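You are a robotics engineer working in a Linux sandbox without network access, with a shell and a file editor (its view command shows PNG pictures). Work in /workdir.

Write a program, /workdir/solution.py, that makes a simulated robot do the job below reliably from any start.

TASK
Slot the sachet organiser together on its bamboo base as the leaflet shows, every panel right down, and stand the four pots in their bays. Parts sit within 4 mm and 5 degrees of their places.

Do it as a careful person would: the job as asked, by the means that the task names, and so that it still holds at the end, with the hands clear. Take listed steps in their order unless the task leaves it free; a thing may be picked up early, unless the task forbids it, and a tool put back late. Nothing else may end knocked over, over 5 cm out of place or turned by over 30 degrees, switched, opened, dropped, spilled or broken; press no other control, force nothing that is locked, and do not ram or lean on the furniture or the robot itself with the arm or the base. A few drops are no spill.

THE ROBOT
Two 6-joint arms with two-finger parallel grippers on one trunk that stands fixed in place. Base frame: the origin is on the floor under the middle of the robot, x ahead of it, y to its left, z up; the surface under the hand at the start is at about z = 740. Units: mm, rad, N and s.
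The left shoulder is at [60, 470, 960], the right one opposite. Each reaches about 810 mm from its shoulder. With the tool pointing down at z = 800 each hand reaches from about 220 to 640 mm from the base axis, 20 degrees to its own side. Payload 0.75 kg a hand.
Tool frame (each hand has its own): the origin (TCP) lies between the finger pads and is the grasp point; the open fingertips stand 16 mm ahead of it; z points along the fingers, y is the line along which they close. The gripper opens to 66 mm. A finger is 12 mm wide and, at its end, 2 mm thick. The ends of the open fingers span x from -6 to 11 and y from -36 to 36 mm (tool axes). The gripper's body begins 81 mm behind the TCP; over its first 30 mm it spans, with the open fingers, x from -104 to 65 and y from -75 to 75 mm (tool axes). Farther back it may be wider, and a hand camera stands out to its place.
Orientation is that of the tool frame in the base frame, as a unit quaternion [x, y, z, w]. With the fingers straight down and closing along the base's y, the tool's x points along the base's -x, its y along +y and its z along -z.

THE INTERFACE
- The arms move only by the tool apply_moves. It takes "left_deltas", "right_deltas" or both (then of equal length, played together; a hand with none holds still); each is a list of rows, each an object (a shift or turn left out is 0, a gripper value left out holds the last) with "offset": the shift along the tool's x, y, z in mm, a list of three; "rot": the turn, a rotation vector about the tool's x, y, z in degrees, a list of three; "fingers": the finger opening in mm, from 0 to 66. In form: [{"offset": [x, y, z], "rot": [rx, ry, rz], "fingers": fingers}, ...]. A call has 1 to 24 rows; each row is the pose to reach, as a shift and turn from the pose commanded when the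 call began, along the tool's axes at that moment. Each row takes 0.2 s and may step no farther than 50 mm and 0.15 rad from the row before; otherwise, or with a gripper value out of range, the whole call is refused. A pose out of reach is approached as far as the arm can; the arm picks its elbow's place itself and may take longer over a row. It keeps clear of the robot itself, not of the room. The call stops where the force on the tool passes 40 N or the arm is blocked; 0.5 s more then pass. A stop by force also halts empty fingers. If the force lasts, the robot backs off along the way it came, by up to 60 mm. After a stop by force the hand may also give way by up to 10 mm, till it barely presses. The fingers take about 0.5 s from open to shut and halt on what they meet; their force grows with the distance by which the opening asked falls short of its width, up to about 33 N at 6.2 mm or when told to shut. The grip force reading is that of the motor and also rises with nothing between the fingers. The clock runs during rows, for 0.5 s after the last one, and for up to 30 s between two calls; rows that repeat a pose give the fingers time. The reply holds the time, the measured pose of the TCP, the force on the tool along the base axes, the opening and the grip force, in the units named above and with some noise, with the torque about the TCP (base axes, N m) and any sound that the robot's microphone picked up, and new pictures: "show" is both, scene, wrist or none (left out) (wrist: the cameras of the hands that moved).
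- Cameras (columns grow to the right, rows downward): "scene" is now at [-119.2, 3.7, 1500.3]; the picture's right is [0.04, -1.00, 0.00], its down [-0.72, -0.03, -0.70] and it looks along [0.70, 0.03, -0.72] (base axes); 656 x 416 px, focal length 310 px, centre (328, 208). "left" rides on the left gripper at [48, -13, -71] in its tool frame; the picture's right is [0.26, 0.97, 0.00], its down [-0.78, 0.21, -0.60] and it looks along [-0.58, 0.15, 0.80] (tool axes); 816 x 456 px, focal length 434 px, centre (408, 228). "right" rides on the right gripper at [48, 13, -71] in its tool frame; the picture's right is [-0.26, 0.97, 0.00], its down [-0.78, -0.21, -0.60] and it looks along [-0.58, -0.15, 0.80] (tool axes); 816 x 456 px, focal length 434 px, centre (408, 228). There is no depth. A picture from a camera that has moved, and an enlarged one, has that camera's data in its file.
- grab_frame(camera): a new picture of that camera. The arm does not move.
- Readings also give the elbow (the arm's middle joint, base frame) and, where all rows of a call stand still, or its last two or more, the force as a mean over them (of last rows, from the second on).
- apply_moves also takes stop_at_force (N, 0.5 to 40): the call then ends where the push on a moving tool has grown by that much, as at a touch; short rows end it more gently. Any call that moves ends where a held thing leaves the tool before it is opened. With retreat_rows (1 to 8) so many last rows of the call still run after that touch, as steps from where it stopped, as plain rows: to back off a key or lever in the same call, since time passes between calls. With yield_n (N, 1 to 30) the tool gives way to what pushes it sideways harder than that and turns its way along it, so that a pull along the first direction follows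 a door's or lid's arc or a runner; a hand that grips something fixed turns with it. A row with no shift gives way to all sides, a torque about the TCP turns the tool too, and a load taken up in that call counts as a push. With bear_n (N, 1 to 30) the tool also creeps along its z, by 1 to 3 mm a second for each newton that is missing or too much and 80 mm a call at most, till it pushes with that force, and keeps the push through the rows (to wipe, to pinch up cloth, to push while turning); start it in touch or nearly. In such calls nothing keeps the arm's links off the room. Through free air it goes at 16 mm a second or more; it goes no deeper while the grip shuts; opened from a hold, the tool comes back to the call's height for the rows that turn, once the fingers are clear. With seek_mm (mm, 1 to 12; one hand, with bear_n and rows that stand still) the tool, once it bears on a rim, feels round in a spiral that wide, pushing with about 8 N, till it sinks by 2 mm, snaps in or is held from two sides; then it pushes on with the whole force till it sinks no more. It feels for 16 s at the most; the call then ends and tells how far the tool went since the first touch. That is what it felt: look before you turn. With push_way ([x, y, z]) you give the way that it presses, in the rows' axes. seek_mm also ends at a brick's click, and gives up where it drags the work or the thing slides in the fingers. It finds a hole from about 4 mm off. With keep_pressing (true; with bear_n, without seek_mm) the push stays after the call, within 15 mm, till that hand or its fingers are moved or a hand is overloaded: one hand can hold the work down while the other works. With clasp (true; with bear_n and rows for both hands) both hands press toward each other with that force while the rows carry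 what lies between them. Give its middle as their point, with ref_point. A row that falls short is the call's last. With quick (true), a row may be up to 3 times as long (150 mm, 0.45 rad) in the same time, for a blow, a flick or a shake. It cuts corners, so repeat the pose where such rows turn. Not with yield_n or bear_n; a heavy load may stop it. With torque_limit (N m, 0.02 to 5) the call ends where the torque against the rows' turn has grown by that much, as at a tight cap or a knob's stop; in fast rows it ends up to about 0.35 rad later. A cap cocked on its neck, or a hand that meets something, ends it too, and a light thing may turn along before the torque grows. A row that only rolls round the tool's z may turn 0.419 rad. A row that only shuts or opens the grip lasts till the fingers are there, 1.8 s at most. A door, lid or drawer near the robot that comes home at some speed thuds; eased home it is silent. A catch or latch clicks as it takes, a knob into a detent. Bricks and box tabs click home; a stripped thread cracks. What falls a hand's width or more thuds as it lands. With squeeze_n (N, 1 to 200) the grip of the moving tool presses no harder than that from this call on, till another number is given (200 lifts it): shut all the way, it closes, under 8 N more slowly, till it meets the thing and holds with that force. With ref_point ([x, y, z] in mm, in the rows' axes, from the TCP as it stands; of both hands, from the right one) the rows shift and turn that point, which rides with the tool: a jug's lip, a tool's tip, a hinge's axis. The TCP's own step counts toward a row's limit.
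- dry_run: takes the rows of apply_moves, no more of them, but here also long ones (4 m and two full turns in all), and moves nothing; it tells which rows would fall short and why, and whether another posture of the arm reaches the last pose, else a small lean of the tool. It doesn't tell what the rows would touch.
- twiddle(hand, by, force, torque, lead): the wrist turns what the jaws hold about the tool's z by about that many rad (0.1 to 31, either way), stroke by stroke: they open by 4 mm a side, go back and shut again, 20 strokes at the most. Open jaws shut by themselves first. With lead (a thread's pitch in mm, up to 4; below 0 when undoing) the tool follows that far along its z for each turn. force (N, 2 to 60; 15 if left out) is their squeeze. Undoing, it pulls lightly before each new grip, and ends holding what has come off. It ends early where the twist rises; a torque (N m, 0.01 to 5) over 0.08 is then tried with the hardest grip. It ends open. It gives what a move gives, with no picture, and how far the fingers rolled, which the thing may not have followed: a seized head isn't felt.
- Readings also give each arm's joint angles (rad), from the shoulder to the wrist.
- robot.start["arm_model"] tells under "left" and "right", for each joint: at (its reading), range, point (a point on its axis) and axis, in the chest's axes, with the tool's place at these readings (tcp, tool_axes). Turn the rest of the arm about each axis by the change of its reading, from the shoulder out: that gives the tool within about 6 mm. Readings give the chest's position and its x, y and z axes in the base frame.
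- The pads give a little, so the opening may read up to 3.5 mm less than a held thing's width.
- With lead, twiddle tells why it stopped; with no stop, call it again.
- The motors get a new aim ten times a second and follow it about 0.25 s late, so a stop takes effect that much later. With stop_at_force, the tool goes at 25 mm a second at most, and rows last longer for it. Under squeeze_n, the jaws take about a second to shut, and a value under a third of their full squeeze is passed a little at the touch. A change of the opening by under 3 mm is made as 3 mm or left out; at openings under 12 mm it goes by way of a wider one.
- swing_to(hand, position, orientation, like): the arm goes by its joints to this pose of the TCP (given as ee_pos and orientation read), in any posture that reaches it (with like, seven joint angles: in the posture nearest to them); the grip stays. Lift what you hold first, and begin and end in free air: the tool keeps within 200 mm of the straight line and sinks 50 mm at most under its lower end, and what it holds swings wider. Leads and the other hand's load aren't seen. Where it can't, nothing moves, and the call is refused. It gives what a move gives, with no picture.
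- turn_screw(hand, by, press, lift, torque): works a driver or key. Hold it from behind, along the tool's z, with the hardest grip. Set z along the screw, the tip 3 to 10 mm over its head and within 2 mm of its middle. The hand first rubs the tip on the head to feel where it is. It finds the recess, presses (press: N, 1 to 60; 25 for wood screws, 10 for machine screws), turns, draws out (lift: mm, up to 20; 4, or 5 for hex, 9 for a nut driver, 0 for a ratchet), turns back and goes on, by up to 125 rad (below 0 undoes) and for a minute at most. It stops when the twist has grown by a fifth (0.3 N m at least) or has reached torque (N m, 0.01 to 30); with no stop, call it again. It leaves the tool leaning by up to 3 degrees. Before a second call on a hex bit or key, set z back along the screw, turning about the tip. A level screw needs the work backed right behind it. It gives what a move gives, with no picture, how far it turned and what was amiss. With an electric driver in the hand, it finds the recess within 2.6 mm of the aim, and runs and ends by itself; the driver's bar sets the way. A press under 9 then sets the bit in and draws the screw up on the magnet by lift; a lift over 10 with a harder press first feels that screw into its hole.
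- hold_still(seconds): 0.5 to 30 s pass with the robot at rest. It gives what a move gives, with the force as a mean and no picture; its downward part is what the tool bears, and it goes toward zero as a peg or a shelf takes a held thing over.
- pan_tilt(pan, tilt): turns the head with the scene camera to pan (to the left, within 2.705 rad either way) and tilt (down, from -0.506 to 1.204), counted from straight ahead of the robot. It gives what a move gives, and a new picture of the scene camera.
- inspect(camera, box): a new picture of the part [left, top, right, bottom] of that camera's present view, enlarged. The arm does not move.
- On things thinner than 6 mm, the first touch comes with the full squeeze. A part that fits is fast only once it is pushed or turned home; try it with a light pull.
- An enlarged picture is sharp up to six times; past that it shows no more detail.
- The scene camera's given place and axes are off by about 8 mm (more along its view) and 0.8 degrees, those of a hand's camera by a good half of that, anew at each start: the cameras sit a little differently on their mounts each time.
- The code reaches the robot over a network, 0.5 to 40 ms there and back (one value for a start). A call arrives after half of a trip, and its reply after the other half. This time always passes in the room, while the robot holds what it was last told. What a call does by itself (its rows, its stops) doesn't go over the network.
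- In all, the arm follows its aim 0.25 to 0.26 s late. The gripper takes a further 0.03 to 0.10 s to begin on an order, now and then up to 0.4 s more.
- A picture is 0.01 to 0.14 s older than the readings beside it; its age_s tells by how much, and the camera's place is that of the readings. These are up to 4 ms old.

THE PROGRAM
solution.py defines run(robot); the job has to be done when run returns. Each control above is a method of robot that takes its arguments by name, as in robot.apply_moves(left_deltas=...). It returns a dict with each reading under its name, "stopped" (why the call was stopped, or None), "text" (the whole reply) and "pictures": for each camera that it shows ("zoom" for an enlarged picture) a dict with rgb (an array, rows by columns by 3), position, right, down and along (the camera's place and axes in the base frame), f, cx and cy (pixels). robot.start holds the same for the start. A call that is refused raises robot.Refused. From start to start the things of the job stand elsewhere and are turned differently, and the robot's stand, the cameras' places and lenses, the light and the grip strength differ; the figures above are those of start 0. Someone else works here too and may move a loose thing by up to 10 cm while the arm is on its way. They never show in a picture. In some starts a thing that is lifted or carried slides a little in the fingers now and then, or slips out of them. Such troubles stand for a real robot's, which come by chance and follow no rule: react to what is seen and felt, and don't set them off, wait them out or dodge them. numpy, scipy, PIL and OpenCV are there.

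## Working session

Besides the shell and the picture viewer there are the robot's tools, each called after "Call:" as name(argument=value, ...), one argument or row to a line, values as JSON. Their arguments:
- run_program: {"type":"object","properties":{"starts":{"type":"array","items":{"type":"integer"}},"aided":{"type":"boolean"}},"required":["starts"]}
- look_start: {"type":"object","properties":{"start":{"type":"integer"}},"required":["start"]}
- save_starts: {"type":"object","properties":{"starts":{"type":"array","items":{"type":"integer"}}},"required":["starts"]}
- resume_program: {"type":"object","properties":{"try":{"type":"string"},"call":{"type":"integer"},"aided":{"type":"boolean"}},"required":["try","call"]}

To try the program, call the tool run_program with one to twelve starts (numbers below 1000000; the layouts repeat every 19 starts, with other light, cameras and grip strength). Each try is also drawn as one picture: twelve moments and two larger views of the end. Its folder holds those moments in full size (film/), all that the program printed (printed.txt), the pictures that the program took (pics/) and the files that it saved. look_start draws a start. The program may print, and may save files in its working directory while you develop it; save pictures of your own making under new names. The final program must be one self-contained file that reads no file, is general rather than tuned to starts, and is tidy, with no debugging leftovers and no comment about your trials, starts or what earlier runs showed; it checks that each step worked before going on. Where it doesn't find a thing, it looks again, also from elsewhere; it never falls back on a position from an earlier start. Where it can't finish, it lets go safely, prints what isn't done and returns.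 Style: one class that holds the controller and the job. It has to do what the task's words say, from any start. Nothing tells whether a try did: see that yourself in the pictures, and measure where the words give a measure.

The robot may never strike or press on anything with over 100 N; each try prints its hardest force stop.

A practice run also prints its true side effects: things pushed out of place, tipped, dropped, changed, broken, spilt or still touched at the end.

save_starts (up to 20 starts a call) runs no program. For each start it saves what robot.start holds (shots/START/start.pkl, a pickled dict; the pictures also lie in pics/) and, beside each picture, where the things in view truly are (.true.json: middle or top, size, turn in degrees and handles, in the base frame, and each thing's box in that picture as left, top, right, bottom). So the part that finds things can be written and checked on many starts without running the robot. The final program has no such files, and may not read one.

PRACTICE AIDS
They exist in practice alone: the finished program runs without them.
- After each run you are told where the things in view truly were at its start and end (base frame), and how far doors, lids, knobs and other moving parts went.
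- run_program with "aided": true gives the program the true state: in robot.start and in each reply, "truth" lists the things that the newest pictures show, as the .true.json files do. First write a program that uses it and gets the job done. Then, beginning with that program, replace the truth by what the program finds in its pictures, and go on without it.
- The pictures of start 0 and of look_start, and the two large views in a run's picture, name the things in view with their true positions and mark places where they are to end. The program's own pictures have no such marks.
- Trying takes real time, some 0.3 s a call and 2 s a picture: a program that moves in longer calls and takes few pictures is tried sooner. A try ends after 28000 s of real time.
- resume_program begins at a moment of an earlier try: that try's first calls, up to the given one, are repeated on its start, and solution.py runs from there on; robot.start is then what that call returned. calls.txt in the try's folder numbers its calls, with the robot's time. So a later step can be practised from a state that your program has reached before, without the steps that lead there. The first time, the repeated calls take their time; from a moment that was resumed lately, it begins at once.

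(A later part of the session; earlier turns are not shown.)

```bash
cd /workdir && cat src/h_plan.py src/i_move.py
```

```text
    # ------------------------------------------------------------------ planning

    def seats(self, part):
        """The poses, in the base's frame, at which a part is in its place."""
        if part in self.dividers:
            return [pose((self.dividers.index(part) - 2) * PITCH, yaw=90)]
        if part in self.pots:
            x = (self.pots.index(part) - 1.5) * PITCH
            return [pose(x, PITCH / 2, yaw=yaw) for yaw in range(0, 360, 90)]
        return [pose(0, WALLS[part.name.split()[0]][1], yaw=yaw) for yaw in (0, 180)]

    def holds(self, part):
        """The usual ways to hold a part: a tool pose in its frame, the way out of it, a grip and a cost."""
        def tips_at(x, z, tilt):
            return downward(x, 0, z, 0, tilt) @ pose(z=-FINGERTIP)

        if part is self.base:
            holds = [(pose(k * PITCH, yaw=90) @ tips_at(x, 5, tilt), (tilt / 14) ** 2 + np.hypot(x, k * PITCH) / 60)
                     for k, x, tilt in product((-1.5, -0.5, 0.5, 1.5), (0, -20, -40), range(0, 45, 10))]
        elif part in self.dividers:
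            holds = [(downward(x, 0, self.divider_top(x) - 8, 0, tilt), abs(tilt - 15) / 20 + 1.5 * (x < 0))
                     for x, tilt in product((28, -28), range(5, 55, 5))]
        elif part in self.pots:
            holds = [(pose(yaw=yaw) @ tips_at(0, POT.height - 19, tilt), tilt / 30)
                     for yaw, tilt in product(range(0, 360, 90), range(0, 55, 10))]
        else:
            places = (-14, -76) if part.name == "notched wall" else (-14, -22, -31, -76)
            holds = [(pose(yaw=yaw) @ tips_at(x, part.shape.high[1] - 25, tilt), tilt / 30 + abs(x) / 20)
                     for yaw, x, tilt in product((0, 180), places, range(0, 50, 5))]
        grip = LAND_GRIP if part is self.base else POT_GRIP if part in self.pots else FACE_GRIP
        return [Record(T=T, out=UP, grip=grip, cost=cost) for T, cost in holds]

    @staticmethod
    def backed_off(hold, distance):
        """A hold's tool pose, drawn back on its way out."""
        return shifted(hold.T, distance * hold.out)

    @staticmethod
    def present_hold(hand):
        return Record(T=inverse(hand.held.T), out=hand.hold.out, grip=hand.hold.grip, cost=0.0)

    def holder_of(self, part):
        return next((hand for hand in self.hands.values() if hand.held is part), None)

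    @staticmethod
    def dipped(depth, lean=5.0):
        """A divider's pose, from its seat, when it leans back with its tab's rear corner this deep in the groove."""
        return pose(*TAB_CORNER + [-0.5 * lean, 0, TAB[1] - depth], pitch=lean) @ pose(*-TAB_CORNER)

    def entry(self, part):
        """A part's pose, from its seat, when it hovers ready to go in."""
        if part in self.dividers:
            return self.dipped(-HOVER)
        if part in self.walls:
            return pose(z=part.shape.high[1] + HOVER)
        crowded = any(pot.parent is self.base for pot in self.pots)
        return pose(z=POT.height + 10 if crowded else WALLS["tall"][0] + HOVER)

    def strain(self, hand, poses):
        """How awkward the poses are for an arm; infinite if one is out of reach."""
        worst = 0.0
        for T in poses:
            q = self.joints_for(hand, T, PLANNED_REACH)
            if q is None or (transform(T, HAND_CORNERS)[:, ::2] < (TRUNK.front, TRUNK.top)).all(axis=1).any():
                return np.inf
            stretch = np.linalg.norm(transform(T, hand.wrist) - hand.shoulder)
            worst = max(worst, (max(stretch - 520, 250 - stretch, 0) / 35) ** 2
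                        + (q[3] / 1.2) ** 2 + (max(0.45 - q[4], 0) / 0.15) ** 2 + (q[5] / 2) ** 2)
        return worst

    def crowding(self, hold, poses, obstacles, comfort=7.0, least=1.0):
        """What it costs that the open hand comes near the obstacles; infinite if it comes too near."""
        room = self.clearance(self.hand_hulls(hold.grip.opening), poses, obstacles).min()
        return (3.5 * max(1 - room / comfort, 0)) ** 2 if room > least else np.inf

    @staticmethod
    def cheapest(ways, *extras):
        """The way that costs least with its extra costs, which are slow to work out; None if none will do."""
        best, least = None, np.inf
        for way in sorted(ways, key=lambda way: way.cost):
            for extra in extras:
                way.cost += extra(way) if way.cost < least else 0
            if way.cost < least:
                best, least = way, way.cost
        return best

    def ways_to(self, part, goals, entry, choices):
        """Those of the pairs of a hand and a hold that can bring a part to one of the goals."""
        ways, others = [], self.surface_round(part)
        for (hand, hold), goal in product(choices, goals):
            cost = hold.cost + self.strain(hand, [goal @ hold.T, goal @ entry @ hold.T])
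            if cost < np.inf and hold.T[2, 2] < -0.45:
                ways.append(Record(hand=hand, hold=hold, goal=goal,
                                   cost=cost + self.crowding(hold, [goal @ hold.T], others)))
        return [way for way in ways if way.cost < np.inf]

    def easiest_pick(self, part, ways, *extras):
        """The best of the ways to take hold of a part as it lies, or None."""
        def bycatch(way):
            jaws = np.vstack(self.hand_hulls(way.hold.grip.opening)[:2])
            return 0 if self.clearance([jaws], way.poses[:1], others)[0] > 0.5 else 30

        start, others, everything = self.place_of(part), self.surface_round(part), self.surface_of(self.things)
        ways = [way for way in ways if not way.hand.held]
        for way in ways:
            way.poses = [start @ self.backed_off(way.hold, distance) for distance in (0, 25, 50)]
            way.cost += 0.5 * self.strain(way.hand, way.poses[::2] + [shifted(way.poses[0], 50 * UP)])
            way.cost += 3 * sum(np.linalg.norm(way.poses[0][:3, 3] - point) < 12 for point in self.missed)
        return self.cheapest(ways, bycatch, lambda way: self.crowding(way.hold, way.poses, everything), *extras)

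    def plan(self, part, goals, hands, entry=pose(z=40)):
        """The easiest way for one hand to take a part from where it is to one of the goals, or None."""
        hand = self.holder_of(part)
        if hand:
            return self.cheapest(self.ways_to(part, goals, entry, [(hand, self.present_hold(hand))]))
        return self.easiest_pick(part, self.ways_to(part, goals, entry, product(hands, self.holds(part))))

    def goals_of(self, part):
        return [self.base.T @ seat for seat in self.seats(part)]

    def on_table(self, points, margin):
        return (np.abs(transform(inverse(self.table.T), points)[..., :2]) < self.table.shape.high[:2] - margin).all(-1)

    def base_track(self, goal):
        """Poses of the base on its straight way to a goal."""
        return [between(self.base.T, goal, share) for share in np.linspace(0, 1, 5)]

    def room_for_base(self, poses, things):
        points = self.outline_of(things)
        return min(self.distance_to(T, self.base.shape, points).min() for T in poses)

    def base_goal(self):
        """Where the base should stand so that the arms reach all its slots without stretching."""
        tasks = ((self.left, pose(2 * PITCH, 28, 95, 90) @ downward(tilt=22)),
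                 (self.right, pose(25, PITCH, 170, 180) @ downward(tilt=25)),
                 (self.right, pose(20, -PITCH, 80, 180) @ downward(tilt=12)),
                 (self.left, pose(-PITCH / 2, PITCH / 2, 200) @ downward(tilt=50)))
        wrists = [(transform(T, hand.wrist), hand.shoulder) for hand, T in tasks]
        holders, options = [self.divider_holder, self.wall_holder], []
        for dx, dy, turn in product(range(-220, 30, 10), range(-120, 130, 10), range(-48, 24, 4)):
            T = shifted(self.base.T @ pose(yaw=turn), [dx, dy, 0])
            if abs(heading(T) + 90) < 25:
                stretch = np.array([np.linalg.norm(transform(T, wrist) - shoulder) for wrist, shoulder in wrists])
                cost = (np.maximum(stretch - 540, 0) ** 2).sum() / 400 + np.hypot(dx, dy) / 150 + abs(turn) / 30
                options.append((cost, T))
        passing, least, best = min(12, self.room_for_base([self.base.T], holders) - 2), np.inf, self.base.T
        for cost, T in sorted(options, key=lambda option: option[0]):
            if cost < least and self.on_table(transform(T, self.base.shape.corners), 8).all():
                room = self.room_for_base([T], holders)
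                cost += (max(50 - room, 0) / 14) ** 2
                if cost < least and room > 18 and self.room_for_base(self.base_track(T), holders) > passing:
                    least, best = cost, T
        return best

    def spare_places(self, part, track, hands):
        """Free spots on the table for a part, off the base's track; first those near it and the hands."""
        places = np.array(list(product(range(200, 700, 10), range(-650, 650, 10), [TABLE_Z])))
        places = places[self.on_table(places, 42)]
        taken = [self.surface_round(part)] + [transform(T, self.base.shape.skin) for T in track]
        room = KDTree(np.vstack(taken)[:, :2]).query(places[:, :2])[0]
        cost = np.linalg.norm(places - self.place_of(part)[:3, 3], axis=1) / 300
        cost += (np.maximum(105 - room, 0) / 30) ** 2
        cost += ~self.on_table(places, 55) * 0.5 + np.maximum(places[:, 0] - 480, 0) / 40
        for hand in hands:
            cost += (np.maximum(np.linalg.norm((places - hand.shoulder)[:, :2], axis=1) - 520, 0) / 60) ** 2
        return [pose(*places[k]) for k in np.argsort(cost) if room[k] > 55][:120:3]

    def effort(self, hand, pot, T, rise=40.0):
        """The least cost at which a hand can hold a pot at T and above it."""
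        return min(hold.cost + self.strain(hand, [T @ hold.T, T @ self.backed_off(hold, rise)])
                   for hold in self.holds(pot))

    def bay_effort(self, hand, pot, base):
        return self.effort(hand, pot, base @ self.seats(pot)[0], POT.height)

    # ------------------------------------------------------------------ checking by sight

    def look(self, cameras, points, things, free, wanted):
        """Fits the things to close views of the points, and corrects the hands that took part.

        Each of the wanted groups of things has to be confirmed, if need be with wider spreads.
        """
        hands = [hand for hand in self.hands.values() if hand.camera in cameras]
        views = [self.snap(camera, points) for camera in cameras]
        loose = [(hand.tool, spread(1, 1, 1, 0.25, 0.25, 0.25)) for hand in hands]
        before = [(node, node.T) for node, _ in free + loose]
        for widen, guesses, share in ((1, 60, 0.5), (3, 150, 0.38)):
            result = self.fit(views, things, [(node, widen * basis) for node, basis in free] + loose, guesses)
            missing = [group[0].name for group in wanted if not self.confirmed(result, group, share)]
            if not missing:
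                for hand in hands:
                    hand.correction = hand.tool.T @ inverse(self.tool_at(hand, hand.q)) @ hand.correction
                return result
            for node, T in before:
                node.T = T
        raise Trouble(f"the {missing[0]} is not seen where it should be")

    @staticmethod
    def stands_on_table(thing):
        return thing.parent is None and thing.T[2, 2] > 1 - 1e-9

    @staticmethod
    def tumble(part, shift, turn):
        """A spread in all directions about a part's middle, as twists in its own frame."""
        twists = spread(shift, shift, shift, 2 * turn, turn, turn)
        twists[:3] += np.cross(part.shape.middle, twists[3:].T).T
        return twists

    def freedom(self, root, shift):
        """How a thing that rides on no other may lie off its place in the model."""
        return spread(shift, shift, yaw=shift / 2) if self.stands_on_table(root) else self.tumble(root, shift, shift / 2)

    def locate(self, hand, thing):
        """Refines the place of a thing, or of the board that it is in, with the hand's camera."""
        root = thing.parent if thing.parent in self.things else thing
        family = self.family(root)
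        self.look([hand.camera, self.head], self.outline_of(family), family, [(root, self.freedom(root, 4))], [family])

    def watch(self, hand):
        """Takes a hand to where it looks at the base from its own side."""
        yaws = heading(self.base.T) + 90 - SIDE[hand.name] * np.arange(65, 115, 5)
        poses = [self.viewpoint(hand, self.base.T[:3, 3], yaw, 38, TABLE_Z + 200) for yaw in yaws]
        costs = [self.strain(hand, [T]) + k / 4 for k, T in enumerate(poses)]
        self.travel(hand, poses[np.argmin(costs)], OPEN)

    @staticmethod
    def slack_in_grip(part, *sigmas):
        """The spread of a held part about the fingers' pads, in the part's own frame."""
        return np.array([to_twist(inverse(part.T) @ from_twist(twist) @ part.T) for twist in spread(*sigmas).T]).T

    def sight(self, part):
        """Measures how a part lies over the base and in the fingers; returns how far it is above its seat."""
        panels = [other for other in self.dividers + self.walls if other.parent is self.base and other is not part]
        free = [(panel, spread(roll=0.7) if panel in self.dividers else spread(0.8)) for panel in panels]
        slack = (spread(0.7, 0.7, 2, 0.7, 0.7, 0.5) if part.parent is self.base
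                 else self.slack_in_grip(part, 2.5, 0.3, 2.5, 0.5, 2, 0.4))
        round_seat = transform(self.base.T @ part.seat, rectangle(150, 130) @ np.eye(2, 3))
        self.look([self.left.camera, self.right.camera, self.head], np.vstack([self.outline_of([part]), round_seat]),
                  [self.base, part, *panels], [(self.base, spread(2, 2, yaw=1)), (part, slack), *free],
                  [[self.base], [part]])
        for panel in panels:
            panel.T = panel.seat
        corners = part.shape.corners
        return (transform(inverse(self.base.T @ part.seat) @ self.place_of(part), corners) - corners)[:, 2].max()

    # ------------------------------------------------------------------ taking and putting

    def approach(self, way, part, distance):
        """Brings the open hand this near its hold on a part, and looks where the part is."""
        def near(distance):
            return self.place_of(part) @ self.backed_off(way.hold, distance)

        self.travel(way.hand, near(50), way.hold.grip.opening)
        self.glide(way.hand, near(distance), pace=6, fingers=way.hold.grip.opening)
        self.locate(way.hand, part)
        self.settle(way.hand, near(distance), (3, 2, 6))
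        return near(0)

    @staticmethod
    def has_hold(hand):
        return max(hand.hold.grip.width - 4, 1.5) < hand.gap < hand.hold.grip.width + 1.5

    def grip(self, way, part):
        """Closes a hand on a part, which the fingers then square up."""
        hand, hold = way.hand, way.hold
        if hold.grip is LAND_GRIP:
            self.feel_for_groove(hand, shifted(self.approach(way, part, 4), -5 * UP), (0, 0, FINGERTIP))
        else:
            T = self.approach(way, part, 30 if part in self.pots else 36)
            self.glide(hand, T, pace=6)
            self.settle(hand, T)
        self.set_fingers(hand, 0)
        hand.hold = hold
        if not self.has_hold(hand):
            self.missed.append(hand.tool.T[:3, 3])
            self.open_hand(hand)
            if part in self.parts and not self.holder_of(part):
                self.lose(part)
            raise Trouble(f"the {hand.name} hand did not get hold of the {part.name}")
        self.attach(part, hand.tool)
        hand.held, hand.setbacks = part, 0
        if part is not self.base:
            part.T = from_twist(to_twist(part.T @ hold.T) * [1, 0, 1, 0, 1, 0]) @ inverse(hold.T)

    def take(self, way, part):
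        """Picks a part up, unless the hand has it already, and lifts it clear of what it stood in."""
        if way.hand.held is not part:
            self.grip(way, part)
            self.lift(way.hand, 40)

    def open_hand(self, hand):
        """Eases the hand's push, opens it and draws it back the way it came."""
        hand.held = None
        self.relax(hand)
        self.set_fingers(hand, hand.gap + 3)
        self.set_fingers(hand, hand.hold.grip.opening)
        out = hand.tool.T[:3, :3] @ hand.hold.T[:3, :3].T @ hand.hold.out
        if out[2] < 0.97:
            self.glide(hand, shifted(hand.tool.T, 45 * out), pace=6)
        else:
            self.lift(hand, 45)

    def let_go(self, hand, parent):
        """Leaves what a hand holds where it is, riding on the parent."""
        self.attach(hand.held, parent)
        self.open_hand(hand)

    def stand_upright(self, thing, height):
        thing.T = pose(*thing.T[:2, 3], height, heading(thing.T))

    def shift_pot(self, pot, hand, taker, track):
        """Stands a pot on a free part of the table, off the track and where the taker reaches it."""
        spots = []
        for place in self.spare_places(pot, track, {hand, taker}):
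            goals = [place @ pose(yaw=bearing(place[:3, 3] - taker.shoulder) + yaw) for yaw in range(0, 360, 90)]
            spots += [goals] if self.effort(taker, pot, goals[0]) < 6 else []
        if not spots:
            raise Trouble(f"there is no room to stand the {pot.name} aside")
        way = next(filter(None, (self.plan(pot, goals, [hand]) for goals in spots)), None) or self.fetch(pot, spots[0])
        hand = way.hand
        self.park(self.hands[OTHER[hand.name]])
        self.take(way, pot)
        self.travel(hand, shifted(way.goal, [0, 0, 30]) @ inverse(pot.T))
        self.glide(hand, shifted(way.goal, [0, 0, -3]) @ inverse(pot.T), pace=4)
        self.let_go(hand, None)
        self.stand_upright(pot, TABLE_Z)
        self.locate(hand, pot)

    def feel_for_groove(self, hand, entry, point):
        """Dips a point that rides on the tool into a groove, a little to either side if it meets the rim.

        At the pose entry the point is in the groove's mouth. Returns the sideways shift at which it went in.
        """
        across = entry[:3, 1]
        for side in (0, 0.8, -0.8, 0, 1.6, -1.6):
            above = shifted(entry, side * across + [0, 0, 3.5])
            self.glide(hand, above, pace=3)
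            self.settle(hand, above, (1.2, 0.5, 2), [point], 10)
            self.glide(hand, shifted(entry, side * across - [0, 0, 6.5]), pace=1.2)
            offset = transform(hand.tool.T, point) - transform(entry, point)
            if offset[2] < -1.8:
                return offset @ across * across
        raise Trouble(f"the {hand.name} hand does not find the groove")

    def draw_base(self, goal):
        """Slides the base to the goal with a fingertip in each of two grooves, if two are free and in reach."""
        way = self.plan(self.base, [goal], self.hands.values())
        if not way:
            return
        hand, height = way.hand, self.base.T[2, 3]
        self.park(self.hands[OTHER[hand.name]])
        self.grip(way, self.base)
        aim = goal
        for _ in range(3):
            self.glide(hand, aim @ inverse(self.base.T), pace=5)
            miss = to_twist(inverse(self.place_of(self.base)) @ goal) * [1, 1, 0, 0, 0, 1]
            if np.abs(miss * [1, 1, 0, 0, 0, 150]).max() < 3:
                break
            aim = aim @ from_twist(miss)
        self.let_go(hand, None)
        self.stand_upright(self.base, height)
        self.locate(hand, self.base)

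    # ------------------------------------------------------------------ slotting together

    def tool_over(self, part, height, forward=0.0):
        """The tool pose that holds a part at this height over its seat, and so much nearer the base's front."""
        return self.base.T @ shifted(part.seat, [0, -forward, height]) @ inverse(part.T)

    def slot_divider(self, hand, part):
        """Puts the tab's rear corner in its groove and then lowers the rest."""
        def tool(*dip):
            return self.base.T @ part.seat @ self.dipped(*dip) @ inverse(part.T)

        side = self.feel_for_groove(hand, tool(0), transform(part.T, TAB_CORNER))
        self.glide(hand, *[shifted(T, side) for T in (tool(7), tool(8, 0), tool(TAB[1] + 6, 0))], pace=2)

    def pass_ledge(self, hand, part, ledge, forward):
        """Lowers a part past a height at which it can catch, drawing back and aiming anew if it does."""
        ends = np.outer((1, -1), part.shape.high * [1, 0, 0])
        for _ in range(4):
            above = self.tool_over(part, ledge + 6, forward)
            self.glide(hand, above, pace=4)
            self.settle(hand, above, (1.2, 1.2, 4), transform(part.T, ends), 8)
            self.glide(hand, self.tool_over(part, ledge - 10, forward), pace=2.5)
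            if self.sight(part) < ledge - 4:
                return
            self.relax(hand)
            self.glide(hand, shifted(hand.tool.T, [0, 0, HOVER]), pace=4)
            self.sight(part)
        raise Trouble(f"the {part.name} catches on its way down")

    def lower_in(self, hand, part):
        """Lowers a wall or a pot straight into its place."""
        ledges = (((WALLS["tall"][0], 0.8), (WALLS["low"][0], -0.8)) if part in self.pots
                  else ((part.shape.high[1], 0), (part.shape.high[1] / 2, 0)))
        for ledge, forward in ledges:
            self.pass_ledge(hand, part, ledge, forward)
        self.glide(hand, self.tool_over(part, -4), pace=4)

    def put_in(self, part):
        """Takes a part to its place, lets go once it is seen to be down, and looks that it stays so."""
        if part not in self.things:
            raise Trouble(f"the {part.name} is not to be found")
        way = self.fetch(part, self.goals_of(part), self.entry(part))
        hand, part.seat = way.hand, inverse(self.base.T) @ way.goal
        self.watch(self.hands[OTHER[hand.name]])
        self.take(way, part)
        self.travel(hand, way.goal @ self.entry(part) @ inverse(part.T))
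        self.sight(part)
        (self.slot_divider if part in self.dividers else self.lower_in)(hand, part)
        if self.sight(part) > 4:
            raise Trouble(f"the {part.name} does not go down")
        self.let_go(hand, self.base)
        if self.sight(part) > 2.5:
            raise Trouble(f"the {part.name} is not right down")
        part.T, part.done = part.seat, True
```

```bash
cd /workdir && cat src/j_fallen.py src/k_relay.py src/z_job.py
```

```text
    # ------------------------------------------------------------------ finding what has fallen

    def lose(self, part):
        """Takes a part out of the model until it is found again."""
        self.attach(part, None)
        self.things, part.done = [thing for thing in self.things if thing is not part], False

    def views_round(self, spot, height):
        """Views of a spot on the table from each empty hand, from two sides, and from the head."""
        views = []
        for hand in [hand for hand in self.hands.values() if not hand.held]:
            for swing, tilt in ((30, 0), (-30, 12)):
                yaw = bearing(spot - hand.shoulder) + swing
                self.travel(hand, self.viewpoint(hand, spot, yaw, tilt, TABLE_Z + height), OPEN)
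                view = self.snap(hand.camera)
                self.fit([view], [self.table, *self.things], [(hand.tool, spread(1, 1, 1, 0.25, 0.25, 0.25))])
                view.camera = self.node(hand.name, self.place_of(hand.camera))
                views.append(view)
            self.park(hand)
        free = [(view.camera, spread(0.7, 0.7, 0.7, 0.15, 0.15, 0.15)) for view in views]
        free += [(thing, self.freedom(thing, 2)) for thing in self.things if thing.parent is None]
        views.append(self.snap(self.head, [spot, spot + 100 * UP], 230))
        self.fit(views, [self.table, *self.things], free, 60)
        return views

    def covered(self, view, things):
        """The pixels that the things cover."""
        mask = np.zeros(view.size[::-1], np.uint8)
        for thing in things:
            pixel = self.project(view, transform(self.place_of(thing), thing.shape.corners))[0]
            cv2.fillConvexPoly(mask, cv2.convexHull(np.clip(pixel, -3e4, 3e4).astype(np.int32)), 1)
        return cv2.dilate(mask, np.ones((3, 3))) > 0

    def evidence(self, view, part):
        """For each pixel: how far it speaks for or against the part, its lettering, and the depth of what is known."""
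        pixel, distance = self.project(view, self.surface_of(self.things))
        inside = ((pixel >= 0) & (pixel < view.size)).all(axis=1) & (distance > 1)
        depth = np.full(view.size[::-1], 1e4, np.float32)
        np.minimum.at(depth, tuple(pixel[inside].astype(int).T[::-1]), distance[inside] + 8)
        depth = np.minimum(cv2.erode(depth, np.ones((7, 7))), view.robot_depth)
        if part in self.pots:
            votes = 2 * self.colour_maps(view)[part.shape.colour] - 1
        else:
            eye, pixels = self.place_of(view.camera), np.indices(view.size).T
            rays = np.dstack([(pixels - view.centre) / view.f, np.ones_like(depth)]) @ eye[:3, :3].T
            table = self.on_table(eye[:3, 3] + rays * (TABLE_Z - eye[2, 3]) / np.minimum(rays[..., 2:], -1e-6), 3)
            light = view.rgb.max(axis=2)
            votes = np.interp(light / np.median(light[table & (depth > 9e3)]), (0.25, 0.5, 0.75), (1, 0, -1))
            explained = self.covered(view, [thing for thing in self.things if thing in self.parts])
            votes = np.where(table & ~explained, votes, np.minimum(votes, 0))
        lettering = cv2.morphologyEx(view.rgb.min(axis=2), cv2.MORPH_TOPHAT, np.ones((11, 11)))
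        return np.dstack([cv2.GaussianBlur(np.dstack([votes, lettering]).astype(np.float32), (0, 0), 1.2), depth])

    def support_for(self, part, samples, poses, views, channel=0):
        """For each pose of a part, the evidence in the views at those samples of its skin that they show."""
        points, normals = np.float32(part.shape.skin[samples].T), np.float32(part.shape.normals[samples].T)
        lowest = (poses[:, 2, :3] @ part.shape.corners.T).min(axis=1) + poses[:, 2, 3]
        score = -np.maximum(TABLE_Z - 2 - lowest, 0) / 100
        for view in views:
            eye = self.place_of(view.camera)
            T = np.float32(inverse(eye) @ poses)
            p, n = T[:, :3, :3] @ points + T[:, :3, 3:], T[:, :3, :3] @ normals
            depth = np.maximum(p[:, 2], 50)
            area = np.maximum(-(p * n).sum(axis=1), 0) / np.linalg.norm(p, axis=1)
            area *= (np.linalg.norm(eye[:3, 3] - part.T[:3, 3]) / depth) ** 2
            columns, rows = (np.float32(p[:, k] / depth * view.f + view.centre[k] - 0.5) for k in (0, 1))
            seen = cv2.remap(view.evidence, columns, rows, cv2.INTER_NEAREST)
            score += (seen[..., channel] * (depth < seen[..., 2]) * area).mean(axis=1)
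        return score

    def guess_poses(self, part, views, scatter):
        """Breeds the poses whose silhouettes best match the views, from random falls round the part's last place."""
        middle, count = part.shape.middle, 20000
        turns = self.random.normal(size=(count, 3)) * np.radians([20, 10, 60])
        turns[::3] *= 6
        poses = np.tile(np.eye(4), (count, 1, 1))
        poses[:, :3, :3] = part.T[:3, :3] @ Rotation.from_euler("ZYX", turns).as_matrix()
        poses[:, :2, 3] = transform(part.T, middle)[:2] + self.random.normal(size=(count, 2)) * scatter
        poses[:, :3, 3] -= poses[:, :3, :3] @ middle
        poses[:, 2, 3] = TABLE_Z + self.random.exponential(18, count) - (poses[:, 2, :3] @ part.shape.corners.T).min(1)
        for keep, rounds, size, detail in ((1500, 15, 1, 80), (300, 60, 0.6, 150), (100, 150, 0.3, 300)):
            samples = self.random.choice(len(part.shape.skin), detail, replace=False)
            scores = self.support_for(part, samples, poses, views)
            best = np.argsort(-scores)[:keep]
            poses, scores = poses[best], scores[best]
            for _ in range(rounds):
                steps = self.random.normal(size=(keep, 6)) * size * self.random.random((keep, 6)) ** 2
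                moves = np.tile(np.eye(4), (keep, 1, 1))
                moves[:, :3, :3] = Rotation.from_rotvec(steps[:, 3:] * [0.7, 0.4, 0.4]).as_matrix()
                moves[:, :3, 3] = middle + 30 * steps[:, :3] - moves[:, :3, :3] @ middle
                trials = self.support_for(part, samples, poses @ moves, views)
                poses = np.where((trials > scores)[:, None, None], poses @ moves, poses)
                scores = np.maximum(trials, scores)
        return poses[np.argsort(-scores)]

    def recognise(self, part, views):
        """Finds a part's pose in the views, by its silhouettes and then by its edges; returns whether it is there."""
        def fitted(guess):
            part.T = guess
            results = [self.fit(views, [part], [(part, self.tumble(part, size, size / 2))], 40) for size in (4, 1.5)]
            return Record(T=part.T, result=results[-1])

        def about_middle(**turn):
            return pose(*part.shape.middle, **turn) @ pose(*-part.shape.middle)

        for view in views:
            view.evidence = self.evidence(view, part)
        guesses, outlines = [], []
        for guess in self.guess_poses(part, views, 60):
            outline = transform(guess, part.shape.corners)
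            if len(guesses) < 12 and all(other.query(outline)[0].max() > 10 for other in outlines):
                guesses, outlines = guesses + [guess], outlines + [KDTree(outline)]
        fits = sorted(map(fitted, guesses), key=lambda fit: -fit.result.score)[:3]
        fits += [fitted(fit.T @ about_middle(yaw=45) if part in self.pots else fit.T @ about_middle(roll=180))
                 for fit in fits]
        best = max(fits, key=lambda fit: fit.result.score)
        if part in self.pots:
            ends = np.array([best.T, best.T @ pose(z=POT.height, roll=180)])
            skin = part.shape.skin
            label = np.flatnonzero((np.abs(skin[:, 2] - POT.label) < 3) & (np.abs(skin[:, :2]).min(axis=1) < 14))
            best = fitted(ends[np.argmax(self.support_for(part, label, ends, views, 1))])
        part.T = best.T
        return self.confirmed(best.result, [part], 0.5) and self.on_table(transform(part.T, part.shape.middle), 0)

    def search(self, part):
        """Finds a part that has fallen, in whatever pose it lies, and notes any that it has knocked away."""
        last = part.T
        for height, scatter in ((290, 0), (340, 120), (250, 300)):
            part.T = last
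            if scatter:
                wide = self.snap(self.head)
                wide.evidence = self.evidence(wide, part)
                part.T = shifted(last, (self.guess_poses(part, [wide], scatter)[0] - last)[:3, 3] * [1, 1, 0])
            spot = np.r_[transform(part.T, part.shape.middle)[:2], TABLE_Z]
            if self.on_table(spot, -30):
                views = self.views_round(spot, height)
                if self.recognise(part, views):
                    break
        else:
            part.T = last
            return
        self.things.append(part)
        if part in self.pots and part.T[2, 2] > 0.999 and abs(part.T[2, 3] - TABLE_Z) < 4:
            self.stand_upright(part, TABLE_Z)
        for seat in self.seats(part):
            off = transform(inverse(self.base.T @ seat) @ part.T, part.shape.corners) - part.shape.corners
            if np.abs(off[:, 2]).max() < 2.5 and np.abs(off).max() < 5:
                part.parent, part.T, part.seat, part.done = self.base, seat, seat, True
        others = [other for other in self.parts if other in self.things and other is not part]
        seen = self.fit(views, others, [(self.base, spread(0.5, 0.5))], 1).seen
        for other in others:
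            if seen[other].count > 80 and seen[other].share < 0.2 and not self.holder_of(other):
                self.lose(other)

    # ------------------------------------------------------------------ picking up and handing over

    def odd_holds(self, part):
        """Ways to hold a part from any side, and a panel by two of its slots, for when no usual one will do."""
        shape, holds = part.shape, []
        if part in self.pots:
            for z, yaw, angle in product((25, 45, 70, 95), range(0, 360, 90), range(0, 360, 15)):
                T = pose(0, 0, z, yaw, angle) @ pose(z=-FINGERTIP)
                holds.append(Record(T=T, out=-T[:3, 2], grip=POT_GRIP, cost=0.0))
        else:
            margin = cv2.distanceTransform(np.pad(shape.raster, 1), cv2.DIST_L2, 3)[1:-1, 1:-1] / 2
            for row, column in self.random.choice(np.argwhere(margin > 7), 5000):
                x, z = np.array([column, row]) / 2 + shape.low[:2]
                T = pose(x, 0, z, self.random.choice([0, 180]), self.random.uniform(0, 360)) @ pose(z=-FINGERTIP)
                behind = transform(T, [0, 0, -28])[::2]
                if (behind < shape.low[:2]).any() or (behind > shape.high[:2]).any():
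                    holds.append(Record(T=T, out=-T[:3, 2], grip=FACE_GRIP, cost=max(16 - margin[row, column], 0) / 4))
            lands = ([(PITCH / 2, 55), (-PITCH / 2, 40)] if part in self.dividers
                     else [(k * PITCH, shape.high[1] / 2 - 10) for k in (-1.5, -0.5, 0.5, 1.5)])
            for (x, z), side, angle, flip in product(lands, (1, -1), range(-24, 25, 8), (0, 180)):
                T = pose(x, side * (PANEL / 2 + 5), z, 90 * side, angle - 90) @ pose(z=-FINGERTIP, yaw=flip)
                holds.append(Record(T=T, out=np.array([0, side, 0]), grip=LAND_GRIP, cost=3 + abs(angle) / 12))
        for hold in holds:
            hold.cost += np.linalg.norm(transform(hold.T, [0, 0, FINGERTIP]) - shape.middle) / 25
        return holds

    def interference(self, given, taken):
        """What it costs that two hands come near each other while they have these holds on one part."""
        aloft = pose(z=2 * TABLE_Z)
        giver = np.vstack([transform(aloft @ self.backed_off(given, distance), self.hand_points(given.grip.opening))
                           for distance in (0, 45)])
        return self.crowding(taken, [aloft @ self.backed_off(taken, distance) for distance in (0, 50)], giver, 25, 8)

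    def detour(self, hand, hold, ways):
        """What it costs to get a part from this hold into the other hand, for one of the ways."""
        most = min(way.cost for way in ways) + 15
        onward = [Record(hold=way.hold, cost=way.cost) for way in ways if way.hand is not hand and way.cost < most]
        best = self.cheapest(onward, lambda way: self.interference(hold, way.hold))
        return min(best.cost, most) if best else most

    def hand_over(self, giver, ways):
        """Passes a part to the other hand: for one of the ways, or else so that the giver can take it back for one."""
        part, taker, given = giver.held, self.hands[OTHER[giver.name]], self.present_hold(giver)
        offers = [(way.hold, way.cost) for way in ways if way.hand is taker]
        spare = [hold for hold in self.odd_holds(part) if hold.grip is not LAND_GRIP and hold.cost < 4]
        offers += [(hold, hold.cost + 6 + self.detour(taker, hold, ways)) for hold in self.random.permutation(spare)[:40]]
        offers = [(hold, cost + self.interference(given, hold)) for hold, cost in offers]
        meetings, others = [], self.surface_round(part)
        for turn in Rotation.random(1500, self.random).as_matrix():
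            T = pose(*self.random.uniform((350, -80, TABLE_Z + 200), (430, 80, TABLE_Z + 290)))
            T[:3, :3] = turn
            T = T @ pose(*-part.shape.middle)
            cost = self.strain(giver, [T @ given.T, T @ self.backed_off(given, 50)]) + 3 * (1 + (T @ given.T)[2, 2]) ** 2
            meetings += [Record(hand=taker, hold=hold, T=T, cost=cost + price + 3 * (1 + (T @ hold.T)[2, 2]) ** 2)
                         for hold, price in offers if cost + price < np.inf]

        def awkwardness(way):
            strain = self.strain(taker, [way.T @ way.hold.T, way.T @ self.backed_off(way.hold, 55)])
            clear = strain < np.inf and min(
                *self.clearance(self.hand_hulls(OPEN, part), [way.T @ given.T], others),
                *self.clearance(self.hand_hulls(OPEN), [way.T @ way.hold.T], others)) > 25
            return strain if clear else np.inf

        way = self.cheapest(meetings, awkwardness)
        if not way or taker.held:
            raise Trouble(f"the hands cannot pass the {part.name} between them")
        self.park(taker)
        self.travel(giver, way.T @ given.T)
        self.grip(way, part)
        self.open_hand(giver)
        self.park(giver)

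    def fetch(self, part, goals, entry=pose(z=40)):
        """The way to take a part to one of the goals; if need be it is first picked up anyhow and handed over."""
        hands = self.hands.values()
        for _ in range(4):
            way = self.plan(part, goals, hands, entry)
            if way:
                return way
            ways = self.ways_to(part, goals, entry, product(hands, self.holds(part)))
            if not ways:
                break
            if self.holder_of(part):
                self.hand_over(self.holder_of(part), ways)
                continue
            picks = [Record(hand=hand, hold=hold, cost=hold.cost + 3 * (1 + (self.place_of(part) @ hold.T)[2, 2]))
                     for hand, hold in product(hands, self.holds(part) + self.odd_holds(part))]
            least = min(way.cost for way in ways)
            way = self.easiest_pick(part, picks, lambda way: self.detour(way.hand, way.hold, ways) - least)
            if not way:
                raise Trouble(f"no hand can get hold of the {part.name}")
            self.park(self.hands[OTHER[way.hand.name]])
            self.take(way, part)
        raise Trouble(f"no hand can take the {part.name} to its place")

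    # ------------------------------------------------------------------ the job

    def prepare(self):
        for hand in self.hands.values():
            self.take_command(hand)
        for hand in self.hands.values():
            self.park(hand)
        self.survey()
        for hand, holder in ((self.left, self.divider_holder), (self.right, self.wall_holder)):
            self.calibrate(hand, holder)
            self.park(hand)

    def arrange(self):
        """Stands the pots where they are wanted and draws the base within reach of both hands."""
        goal, hands = self.base_goal(), self.hands.values()
        track = self.base_track(goal)
        pots = [pot for pot in self.pots if pot in self.things and not pot.done]
        for pot in sorted(pots, key=lambda pot: (not self.holder_of(pot), self.room_for_base(track, [pot]))):
            standing = self.stands_on_table(pot)
            near = [hand for hand in hands if standing and self.plan(pot, [pot.T], [hand])]
            hand = min(hands, key=lambda hand: self.bay_effort(hand, pot, goal) + 5 * (hand not in near))
            if near and hand not in near:
                self.shift_pot(pot, near[0], hand, ())
            if not standing or self.room_for_base(track, [pot]) < 25:
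                self.shift_pot(pot, hand, hand, track)
        self.draw_base(goal)

    def difficulty(self, pot):
        """What it would cost to put a pot in last, between the others."""
        things = self.things
        if pot not in things:
            return 0.0
        self.things = things + [self.node(other.name, self.seats(other)[0], self.base, other.shape)
                                for other in self.pots if other is not pot]
        way, self.things = self.plan(pot, self.goals_of(pot), self.hands.values(), self.entry(pot)), things
        return way.cost if way else np.inf

    def next_part(self):
        """The part that is in hand, else the next panel, else the pot that the others would hinder most."""
        waiting = [part for part in self.parts if not part.done]
        urgent = [part for part in waiting if self.holder_of(part)] + [part for part in waiting if part not in self.pots]
        return urgent[0] if urgent else max(waiting, key=self.difficulty, default=None)

    def take_stock(self):
        """Takes the hands clear and finds again what has moved or fallen."""
        for hand in self.hands.values():
            if hand.held is self.base:
                self.let_go(hand, None)
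                self.stand_upright(self.base, TABLE_Z + BASE_SIZE[2])
            elif hand.held and not self.has_hold(hand):
                self.lose(hand.held)
                hand.held = None
            self.lift(hand, 40)
        for hand in self.hands.values():
            hand.setbacks += 1
            if hand.held and hand.setbacks > 2:
                self.set_down(hand)
            self.park(hand)
        for root in [thing for thing in self.things if thing.parent is None]:
            family = self.family(root)
            try:
                self.look([self.head], self.outline_of(family), family, [(root, self.freedom(root, 2))], [family])
            except Trouble:
                if self.stands_on_table(root) and self.find(root):
                    self.arranged &= root is not self.base
                elif root in self.parts:
                    self.lose(root)
        sought = []
        while part := next((part for part in self.parts if part not in self.things + sought), None):
            sought.append(part)
            self.search(part)

    def set_down(self, hand):
        """Lowers what a hand holds onto a free part of the table and lets go."""
        part, others = hand.held, self.surface_round(hand.held)
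        corners = transform(self.place_of(part), part.shape.corners)
        foot = np.r_[corners[:, :2].mean(axis=0), corners[:, 2].min() + 2]
        poses = [shifted(hand.tool.T, place[:3, 3] - foot) for place in self.spare_places(part, (), [hand])]
        poses = [T for T in poses if self.strain(hand, [T, shifted(T, 40 * UP)]) < np.inf] or [hand.tool.T]
        rooms = self.clearance(self.hand_hulls(OPEN, part), [shifted(T, 20 * UP) for T in poses], others)
        self.travel(hand, shifted(poses[np.argmax(rooms)], 40 * UP))
        self.glide(hand, poses[np.argmax(rooms)], pace=4)
        self.let_go(hand, None)

    def give_up(self):
        for hand in self.hands.values():
            with suppress(Trouble, self.robot.Refused):
                if hand.held in self.parts and self.has_hold(hand):
                    self.set_down(hand)
                elif hand.held:
                    self.let_go(hand, None)
                self.lift(hand, 40)
                self.park(hand)
        print("Not in place: " + ", ".join(part.name for part in self.parts if not part.done) + ".")

    def work(self):
        """Does what is left of the job, and looks it over with the hands clear."""
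        if not self.prepared:
            self.prepare()
            self.prepared = True
        if not self.arranged:
            self.arrange()
            self.arranged = True
        while self.next_part():
            self.put_in(self.next_part())
            if all(part.done for part in self.parts):
                self.take_stock()

    def run(self):
        """Works until the job is done; after a mishap it takes stock and goes on."""
        for mishaps in range(MISHAPS):
            try:
                if mishaps and self.prepared:
                    self.take_stock()
                self.work()
                print("The organiser is together and the pots stand in their bays.")
                return
            except (Trouble, self.robot.Refused) as trouble:
                print(f"Mishap: {trouble}.")
        self.give_up()


def run(robot):
    Organiser(robot).run()
```

```bash
cd /workdir && cat devrun.py x5.py x7.py lg.py w2.py t39.py ovm.py
```

```text
# ---------------------------------------------------------------- development wrapper
import sys, os, pickle, time, json, traceback
sys.path.insert(0,'/workdir')
from dev import draw
from PIL import Image
np.set_printoptions(precision=1,suppress=True,linewidth=200)
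CFG=json.load(open('/workdir/cfg.json'))
class Proxy:
    def __init__(s,robot): s._r=robot; s.start=robot.start; s.Refused=robot.Refused; s.n=0; s.truth=robot.start.get('truth'); s.log=[]; s.t=robot.start.get('time_s',0)
    def __getattr__(s,k):
        f=getattr(s._r,k)
        def g(**kw):
            r=f(**kw); s.n+=1; s.t=r.get('time_s',s.t)
            if r.get('truth'): s.truth=r['truth']
            s.log.append((s.n,k,kw,{a:b for a,b in r.items() if a not in('pictures',)}))
            return r
        return g
class Pk(pickle.Pickler):
    def reducer_override(s,o):
        if type(o).__name__=='Record' and not isinstance(o,type): return (mkrec,(),dict(vars(o)))
        return NotImplemented
import dev
dev.Record=Record; mkrec=dev.mkrec
class Dev(Organiser):
    nfit=0; tag=''
    def say(s,*a):
        with open('log.txt','a') as f: print('[%d %.0fs]'%(s.robot.n,s.robot.t),*a,file=f)
    def fit(s,views,things,free,guesses=24):
        r=super().fit(views,things,free,guesses); s.nfit+=1; s.last=r
        if s.tag and hasattr(r,'groups'):
            os.makedirs('ov',exist_ok=True)
            for k,v in enumerate(views): Image.fromarray(draw(s,v,r)).save('ov/%04d_%03d_%s_%s.jpg'%(s.robot.n,s.nfit,s.tag,v.camera.name),quality=88)
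        return r
    def shares(s,r): return ' '.join('%s %.2f/%d'%(t.name.replace(' ','_'),v.share,v.count) for t,v in r.seen.items() if v.count)
    def save(s,name):
        d={k:v for k,v in vars(s).items() if k not in('robot','last')}; d['reading']={k:v for k,v in s.reading.items() if k!='pictures'}
        with open('ck_%s.pkl'%name,'wb') as f: Pk(f).dump((s.robot.n,d))
        s.say('checkpoint',name)
    @classmethod
    def make(cls,robot):
        p=Proxy(robot)
        if not CFG.get('resume'): return cls(p)
        s=cls.__new__(cls); p.n,d=pickle.load(open(CFG['resume'],'rb')); vars(s).update(d); s.robot=p; return s
def run(robot):
    s=Test.make(robot)
    try: s.go()
    except Exception as e:
        s.say(traceback.format_exc()); s.save('end'); print('EXC',repr(e),'after',getattr(s,'stage',[''])[-1:])
    pickle.dump(s.robot.log,open('calls.pkl','wb'))
def tw(T): return to_twist(T)*[1,1,1,573,573,573]
def tilt_of(T): return np.degrees(np.arccos(np.clip(-T[2,2],-1,1)))
import re
START=int(re.search(r'start(\d+)',os.getcwd())[1])
class Log(Dev):
    def look(s,cameras,points,things,free,wanted):
        s.tag='look'; b=[n.T for n,_ in free]; hs=[h for h in s.hands.values() if h.camera in cameras]; tb=[h.tool.T for h in hs]; n0=s.nfit
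        try: return super().look(cameras,points,things,free,wanted)
        finally:
            s.tag=''; r=s.last
            s.say('look%s'%('' if s.nfit==n0+1 else '-WIDE'),*['%s %s'%(n.name[:6],tw(inverse(T)@n.T).round(1)) for (n,_),T in zip(free[:2],b)],*['%s %.1f/%.1f'%(h.name[0],np.linalg.norm(tw(inverse(T)@h.tool.T)[:3]),np.linalg.norm(tw(inverse(T)@h.tool.T)[3:])) for h,T in zip(hs,tb)],'|',' '.join('%.2f/%d'%(v.share,v.count) for v in list(r.seen.values())[:2]),'min %.2f'%min([v.share for v in r.seen.values() if v.count]+[1]))
    def grip(s,way,part):
        hand=way.hand; s.say('TAKE',part.name,hand.name,'w%d tilt %.0f'%(way.hold.grip.width,tilt_of(s.place_of(part)@way.hold.T)),'tips',(way.hold.T@pose(z=16))[:3,3],'cost %.1f'%way.cost)
        try: super().grip(way,part)
        finally: s.say('grip',hand.name,part.name,hand.gap,s.reading[hand.name+'_grasp_force'])
    def sight(s,part):
        r=super().sight(part); s.say('  sight',part.name,'%.1f'%r,tw(inverse(s.base.T@part.seat)@s.place_of(part)),[s.reading[h+'_contact_force'] for h in HANDS if s.hands[h].held]); return r
    def feel_for_groove(s,hand,entry,point,*a):
        s.feel=(entry,point)
        try: return super().feel_for_groove(hand,entry,point,*a)
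        finally: s.feel=None
    def settle(s,hand,T,tolerance=(3,2,3),points=((0,0,0),),tries=4):
        n=s.robot.n; super().settle(hand,T,tolerance,points,tries)
        if tries>4:
            a=T[:3,1]; m=(transform(hand.tool.T,points)-transform(T,points))@np.array([np.cross(a,[0,0,1]),a,[0,0,1]]).T
            s.say('  settle',s.robot.n-n,m.ravel())
    def glide(s,hand,*poses,pace=8.0,fingers=None):
        super().glide(hand,*poses,pace=pace,fingers=fingers)
        if getattr(s,'feel',None) and pace<2:
            e,p=s.feel; d=transform(hand.tool.T,p)-transform(e,p); s.say('  peck side %.1f z %.1f'%(d@e[:3,1],d[2]),s.reading[hand.name+'_contact_force'])
    def truth_of(s,part):
        key={'divider':'organiser divider'}.get(part.name,part.name.split()[0])
        mid=transform(s.place_of(part),(part.shape.corners.min(0)+part.shape.corners.max(0))/2)
        c=[t for t in s.robot.truth or [] if key in t['name'] and 'holder' not in t['name']]
        if not c: return 'no truth'
        t=min(c,key=lambda t:np.linalg.norm(mid-t['centre'])); return 'model %s tilt %.0f truth %s %s yaw %s tilt %s'%(mid,180-tilt_of(s.place_of(part)),t['name'],t['centre'],t['yaw'],t.get('tilt'))
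    def recognise(s,part,views):
        s.views=views; s.fallen=part; s.nv=getattr(s,'nv',0)+1; s.truth=s.robot.truth; s.save('views%d'%s.nv); s.views=None
        r=super().recognise(part,views); T=part.T
        s.tag='rec'; res=s.fit(views,[part],[(part,s.tumble(part,.5,.3))],1); s.tag=''; part.T=T
        s.say('RECOGNISE',part.name,r,s.shares(res),s.truth_of(part)); return r
    def lose(s,part): s.say('LOSE',part.name); super().lose(part)
    def hand_over(s,giver,*a): s.say('HANDOVER',giver.name,giver.held.name); s.nh=getattr(s,'nh',0)+1; s.save('over%d'%s.nh); super().hand_over(giver,*a)
    def put_in(s,part):
        s.np=getattr(s,'np',0)+1; s.say('PUT',part.name); s.save('put%d'%s.np); super().put_in(part)
    def prepare(s): super().prepare(); s.prepared=True; s.save('prepared')
    def work(s):
        try: super().work()
        except Exception as e:
            s.nt=getattr(s,'nt',0)+1; s.say('TROUBLE',repr(e),'at',[f.name for f in traceback.extract_tb(e.__traceback__)][2:]); s.troubled=True; s.save('trouble%d'%s.nt); s.troubled=False; raise
    def take_stock(s):
        s.say('STOCK')
        try: super().take_stock()
        except Exception as e:
            s.nt=getattr(s,'nt',0)+1; s.say('TROUBLE in stock',repr(e),'at',[f.name for f in traceback.extract_tb(e.__traceback__)][2:]); s.troubled=True; s.save('trouble%d'%s.nt); s.troubled=False; raise
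    def true_rel(s):
        T=s.robot.truth or []; b=[t for t in T if t['name']=='organiser base']
        if not b: return s.say('no base in truth')
        B=pose(*b[0]['centre'][:2],758,b[0]['yaw']); out=[]
        for t in T:
            p=transform(inverse(B),t['centre'])
            if abs(p[0])<150 and abs(p[1])<90 and t is not b[0]: out.append('%s%s y%d t%s'%(t['name'][:3],p.round(),(t['yaw']-b[0]['yaw']+45)%90-45,t.get('tilt')))
        s.say('TRUTH',*out)
    def go(s):
        if getattr(s,'troubled',False):
            s.troubled=False
            with suppress(Trouble): s.take_stock()
        s.run(); s.snap(s.head); s.true_rel()
Test=Log
# the job with parts let fall at random moments
exec(open('/workdir/x5.py').read())
class Test(Log):
    rows=None
    def drive(s,hand,path,fingers=None):
        if s.rows is not None and hand.held is s.target:
            if s.rows<len(path):
                k=s.rows; s.rows=None; part=hand.held
                s.say('DROP',part.name,'row',k,'of',len(path),'at',s.tool_at(hand,path[k])[:3,3])
                s.droprows(hand,list(path[:k+3]),k,hand.hold.grip.opening)
                raise Trouble('injected drop')
            s.rows-=len(path)
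        super().drive(hand,path,fingers)
    def droprows(s,hand,path,k,opening):
        if k>20: Log.drive(s,hand,path[:k-10]); path=path[k-10:]; k=10
        rows=[]
        for j,q in enumerate(path):
            hand.lag=np.clip(hand.lag+(q-hand.aim)/REVERSAL,-1,1); hand.aim=q; T=s.command_for(hand,q); t=to_twist(inverse(hand.command)@T)
            rows.append({'offset':t[:3].tolist(),'rot':np.degrees(t[3:]).tolist()})
            if j>=k: rows[-1]['fingers']=float(opening)
        s.take_reading(s.robot.apply_moves(**{hand.name+'_deltas':rows})); s.take_command(hand)
    def sight(s,part):
        if s.rows is not None and part is s.target:
            s.rows=0; h=s.holder_of(part); s.drive(h,[h.aim]*3)
        return super().sight(part)
    def put_in(s,part):
        if not hasattr(s,'drops'):
            g=np.random.default_rng(START); kinds=CFG.get('kinds','dwp')
            s.drops={p:int(g.integers(7,int(CFG.get('last',28)))) for p in [{'d':s.dividers,'w':s.walls,'p':s.pots}[k][g.integers(0,{'d':5,'w':3,'p':4}[k])] for k in kinds]}
        if part in s.drops: s.target,s.rows=part,s.drops.pop(part)
        super().put_in(part)
    def approach(s,way,part,distance):
        if not hasattr(s,'napp'): s.napp=0; s.g=np.random.default_rng(START+1000); s.movedat=int(s.g.integers(1,16))
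        s.napp+=1
        if s.napp==s.movedat and CFG.get('moves') and not s.holder_of(part):
            root=part.parent or part
            if s.g.random()<.3 and s.arranged: root=s.base
            if s.stands_on_table(root):
                for k in range(200):
                    a=s.g.uniform(0,6.28); d=s.g.uniform(25,100); T=shifted(root.T@pose(yaw=s.g.normal(0,5)),[d*np.cos(a),d*np.sin(a),0])
                    if s.distance_to(T,root.shape,s.surface_round(root)).min()>10 and s.on_table(transform(T,root.shape.corners),5).all():
                        s.say('TROUBLE model moved',root.name,T[:2,3]-root.T[:2,3]); root.T=T; break
        return super().approach(way,part,distance)
import sys,re
# the recoveries in a run's log, in short
for run in sys.argv[1:]:
    print('==',run); on=False; n=0
    for l in open(f'runs/{run}/log.txt'):
        l=l.rstrip(); w=l.split()[2] if len(l.split())>2 else ''
        if w in('DROP','TROUBLE'): on=True
        if on and w in('DROP','TROUBLE','RECOGNISE','HANDOVER','TAKE','grip','LOSE') and 'injected' not in l:
            if w=='LOSE' and n==0: n=1; continue
            if n<24: print(re.sub(r'\s+',' ',re.sub(r"'(put_in|glide|grip)', '\1'",r"'\1'",l).replace('organiser ','').replace("the commanded pose is now the measured one",''))[:210])
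            n+=1
        if w=='sight' and l.endswith('[]'):
            if on: print('   ->',l[:90])
            on=False; n=0
# load a checkpoint offline
from dev import *
import dev,time
m=module(); globals().update({k:v for k,v in vars(m).items() if k[:2]!='__'}); dev.Record=Record
from PIL import Image
def load(run,name,cls=None):
    o=(cls or Organiser).__new__(cls or Organiser); n,d=pickle.load(open(f'/workdir/runs/{run}/ck_{name}.pkl','rb')); vars(o).update(d); o.n=n
    vars(o).setdefault("missed",[])
    for h in o.hands.values(): vars(h).setdefault("setbacks",0)
    if not hasattr(o,'prepared'):
        reshape(o); o.prepared=True; o.arranged=name!='prepared'; o.parts=[*o.dividers,*o.walls,*o.pots]
        for p in o.parts: p.done=p.parent is o.base
        for h in o.hands.values(): h.hold=None
    return o
def calls(run): return pickle.load(open(f'/workdir/runs/{run}/calls.pkl','rb'))
def reshape(o):
    grooves=[rectangle(*GROOVE,0,(k*PITCH,0)) for k in range(-2,3)]
    o.base.shape=o.block_shape(BASE_SIZE,'bamboo',grooves); o.divider_holder.shape=o.block_shape(DIVIDER_HOLDER.size,'grey'); o.wall_holder.shape=o.block_shape(WALL_HOLDER.size,'grey')
    for d in o.dividers: d.shape=o.divider_shape()
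    for d,k in zip(o.walls,WALLS): d.shape=o.wall_shape(k)
    for d,k in zip(o.pots,POT_COLOURS): d.shape=o.pot_shape(k)
    return o
class Dry(Organiser):
    """no robot: moves are taken as done"""
    out=None
    def note(s,*a): s.out=(s.out or [])+[' '.join(map(str,a))]
    def follow(s,hand,corners,pace,fingers=None):
        hand.q=hand.aim=corners[-1]; hand.tool.T=s.tool_at(hand,hand.q); hand.links=s.forward(hand,hand.q)[1][[1,2,4]]
        if fingers is not None: hand.gap=fingers
    def set_fingers(s,hand,o): hand.gap=o if o else s.want
    def grip(s,way,part): s.want=way.hold.grip.width-1; s.note('grip',way.hand.name[0],'w%d'%way.hold.grip.width,'tilt%.0f'%np.degrees(np.arccos(np.clip(-(s.place_of(part)@way.hold.T)[2,2],-1,1))),'c%.1f'%way.cost); super().grip(way,part)
    def settle(s,hand,T,*a): s.follow(hand,[s.reachable(hand,T)],0)
    def feel_for_groove(s,hand,entry,point): s.settle(hand,shifted(entry,[0,0,-5])); return np.zeros(3)
    def locate(s,*a): pass
    def sight(s,part): return 0
from w2 import *
import traceback
# plan the next part from a checkpoint, dry
for a in sys.argv[1:]:
    run,ck=a.split(':'); o=load(run,ck,Dry); p=o.next_part(); t=time.time(); T=o.place_of(p)
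    try: w=o.fetch(p,o.goals_of(p),o.entry(p)); o.note('way',w.hand.name[0],'%.1f'%w.cost,(w.hold.T@pose(z=16))[:3,3].round(),'tilt %.0f'%np.degrees(np.arccos(-w.hold.T[2,2])))
    except Exception as e: o.note('TROUBLE',traceback.format_exc() if not isinstance(e,Trouble) else e)
    print(a,p.name,transform(T,p.shape.middle).round(),'up %.2f n %.2f'%(T[2,2],T[2,1]),'%.0fs'%(time.time()-t),'|'.join(o.out),flush=True)
import sys,glob,numpy as np
from dump import mont
from PIL import Image
run=sys.argv[1]; fs=[f for p in sys.argv[2].split(',') for f in sorted(glob.glob(f'/workdir/runs/{run}/ov/{p}*'))]
print([f.split('/')[-1] for f in fs])
mont([np.array(Image.open(f)) for f in fs],'/workdir/pics/m1.png',int(sys.argv[3]) if len(sys.argv)>3 else 2,float(sys.argv[4]) if len(sys.argv)>4 else 0.8)
```

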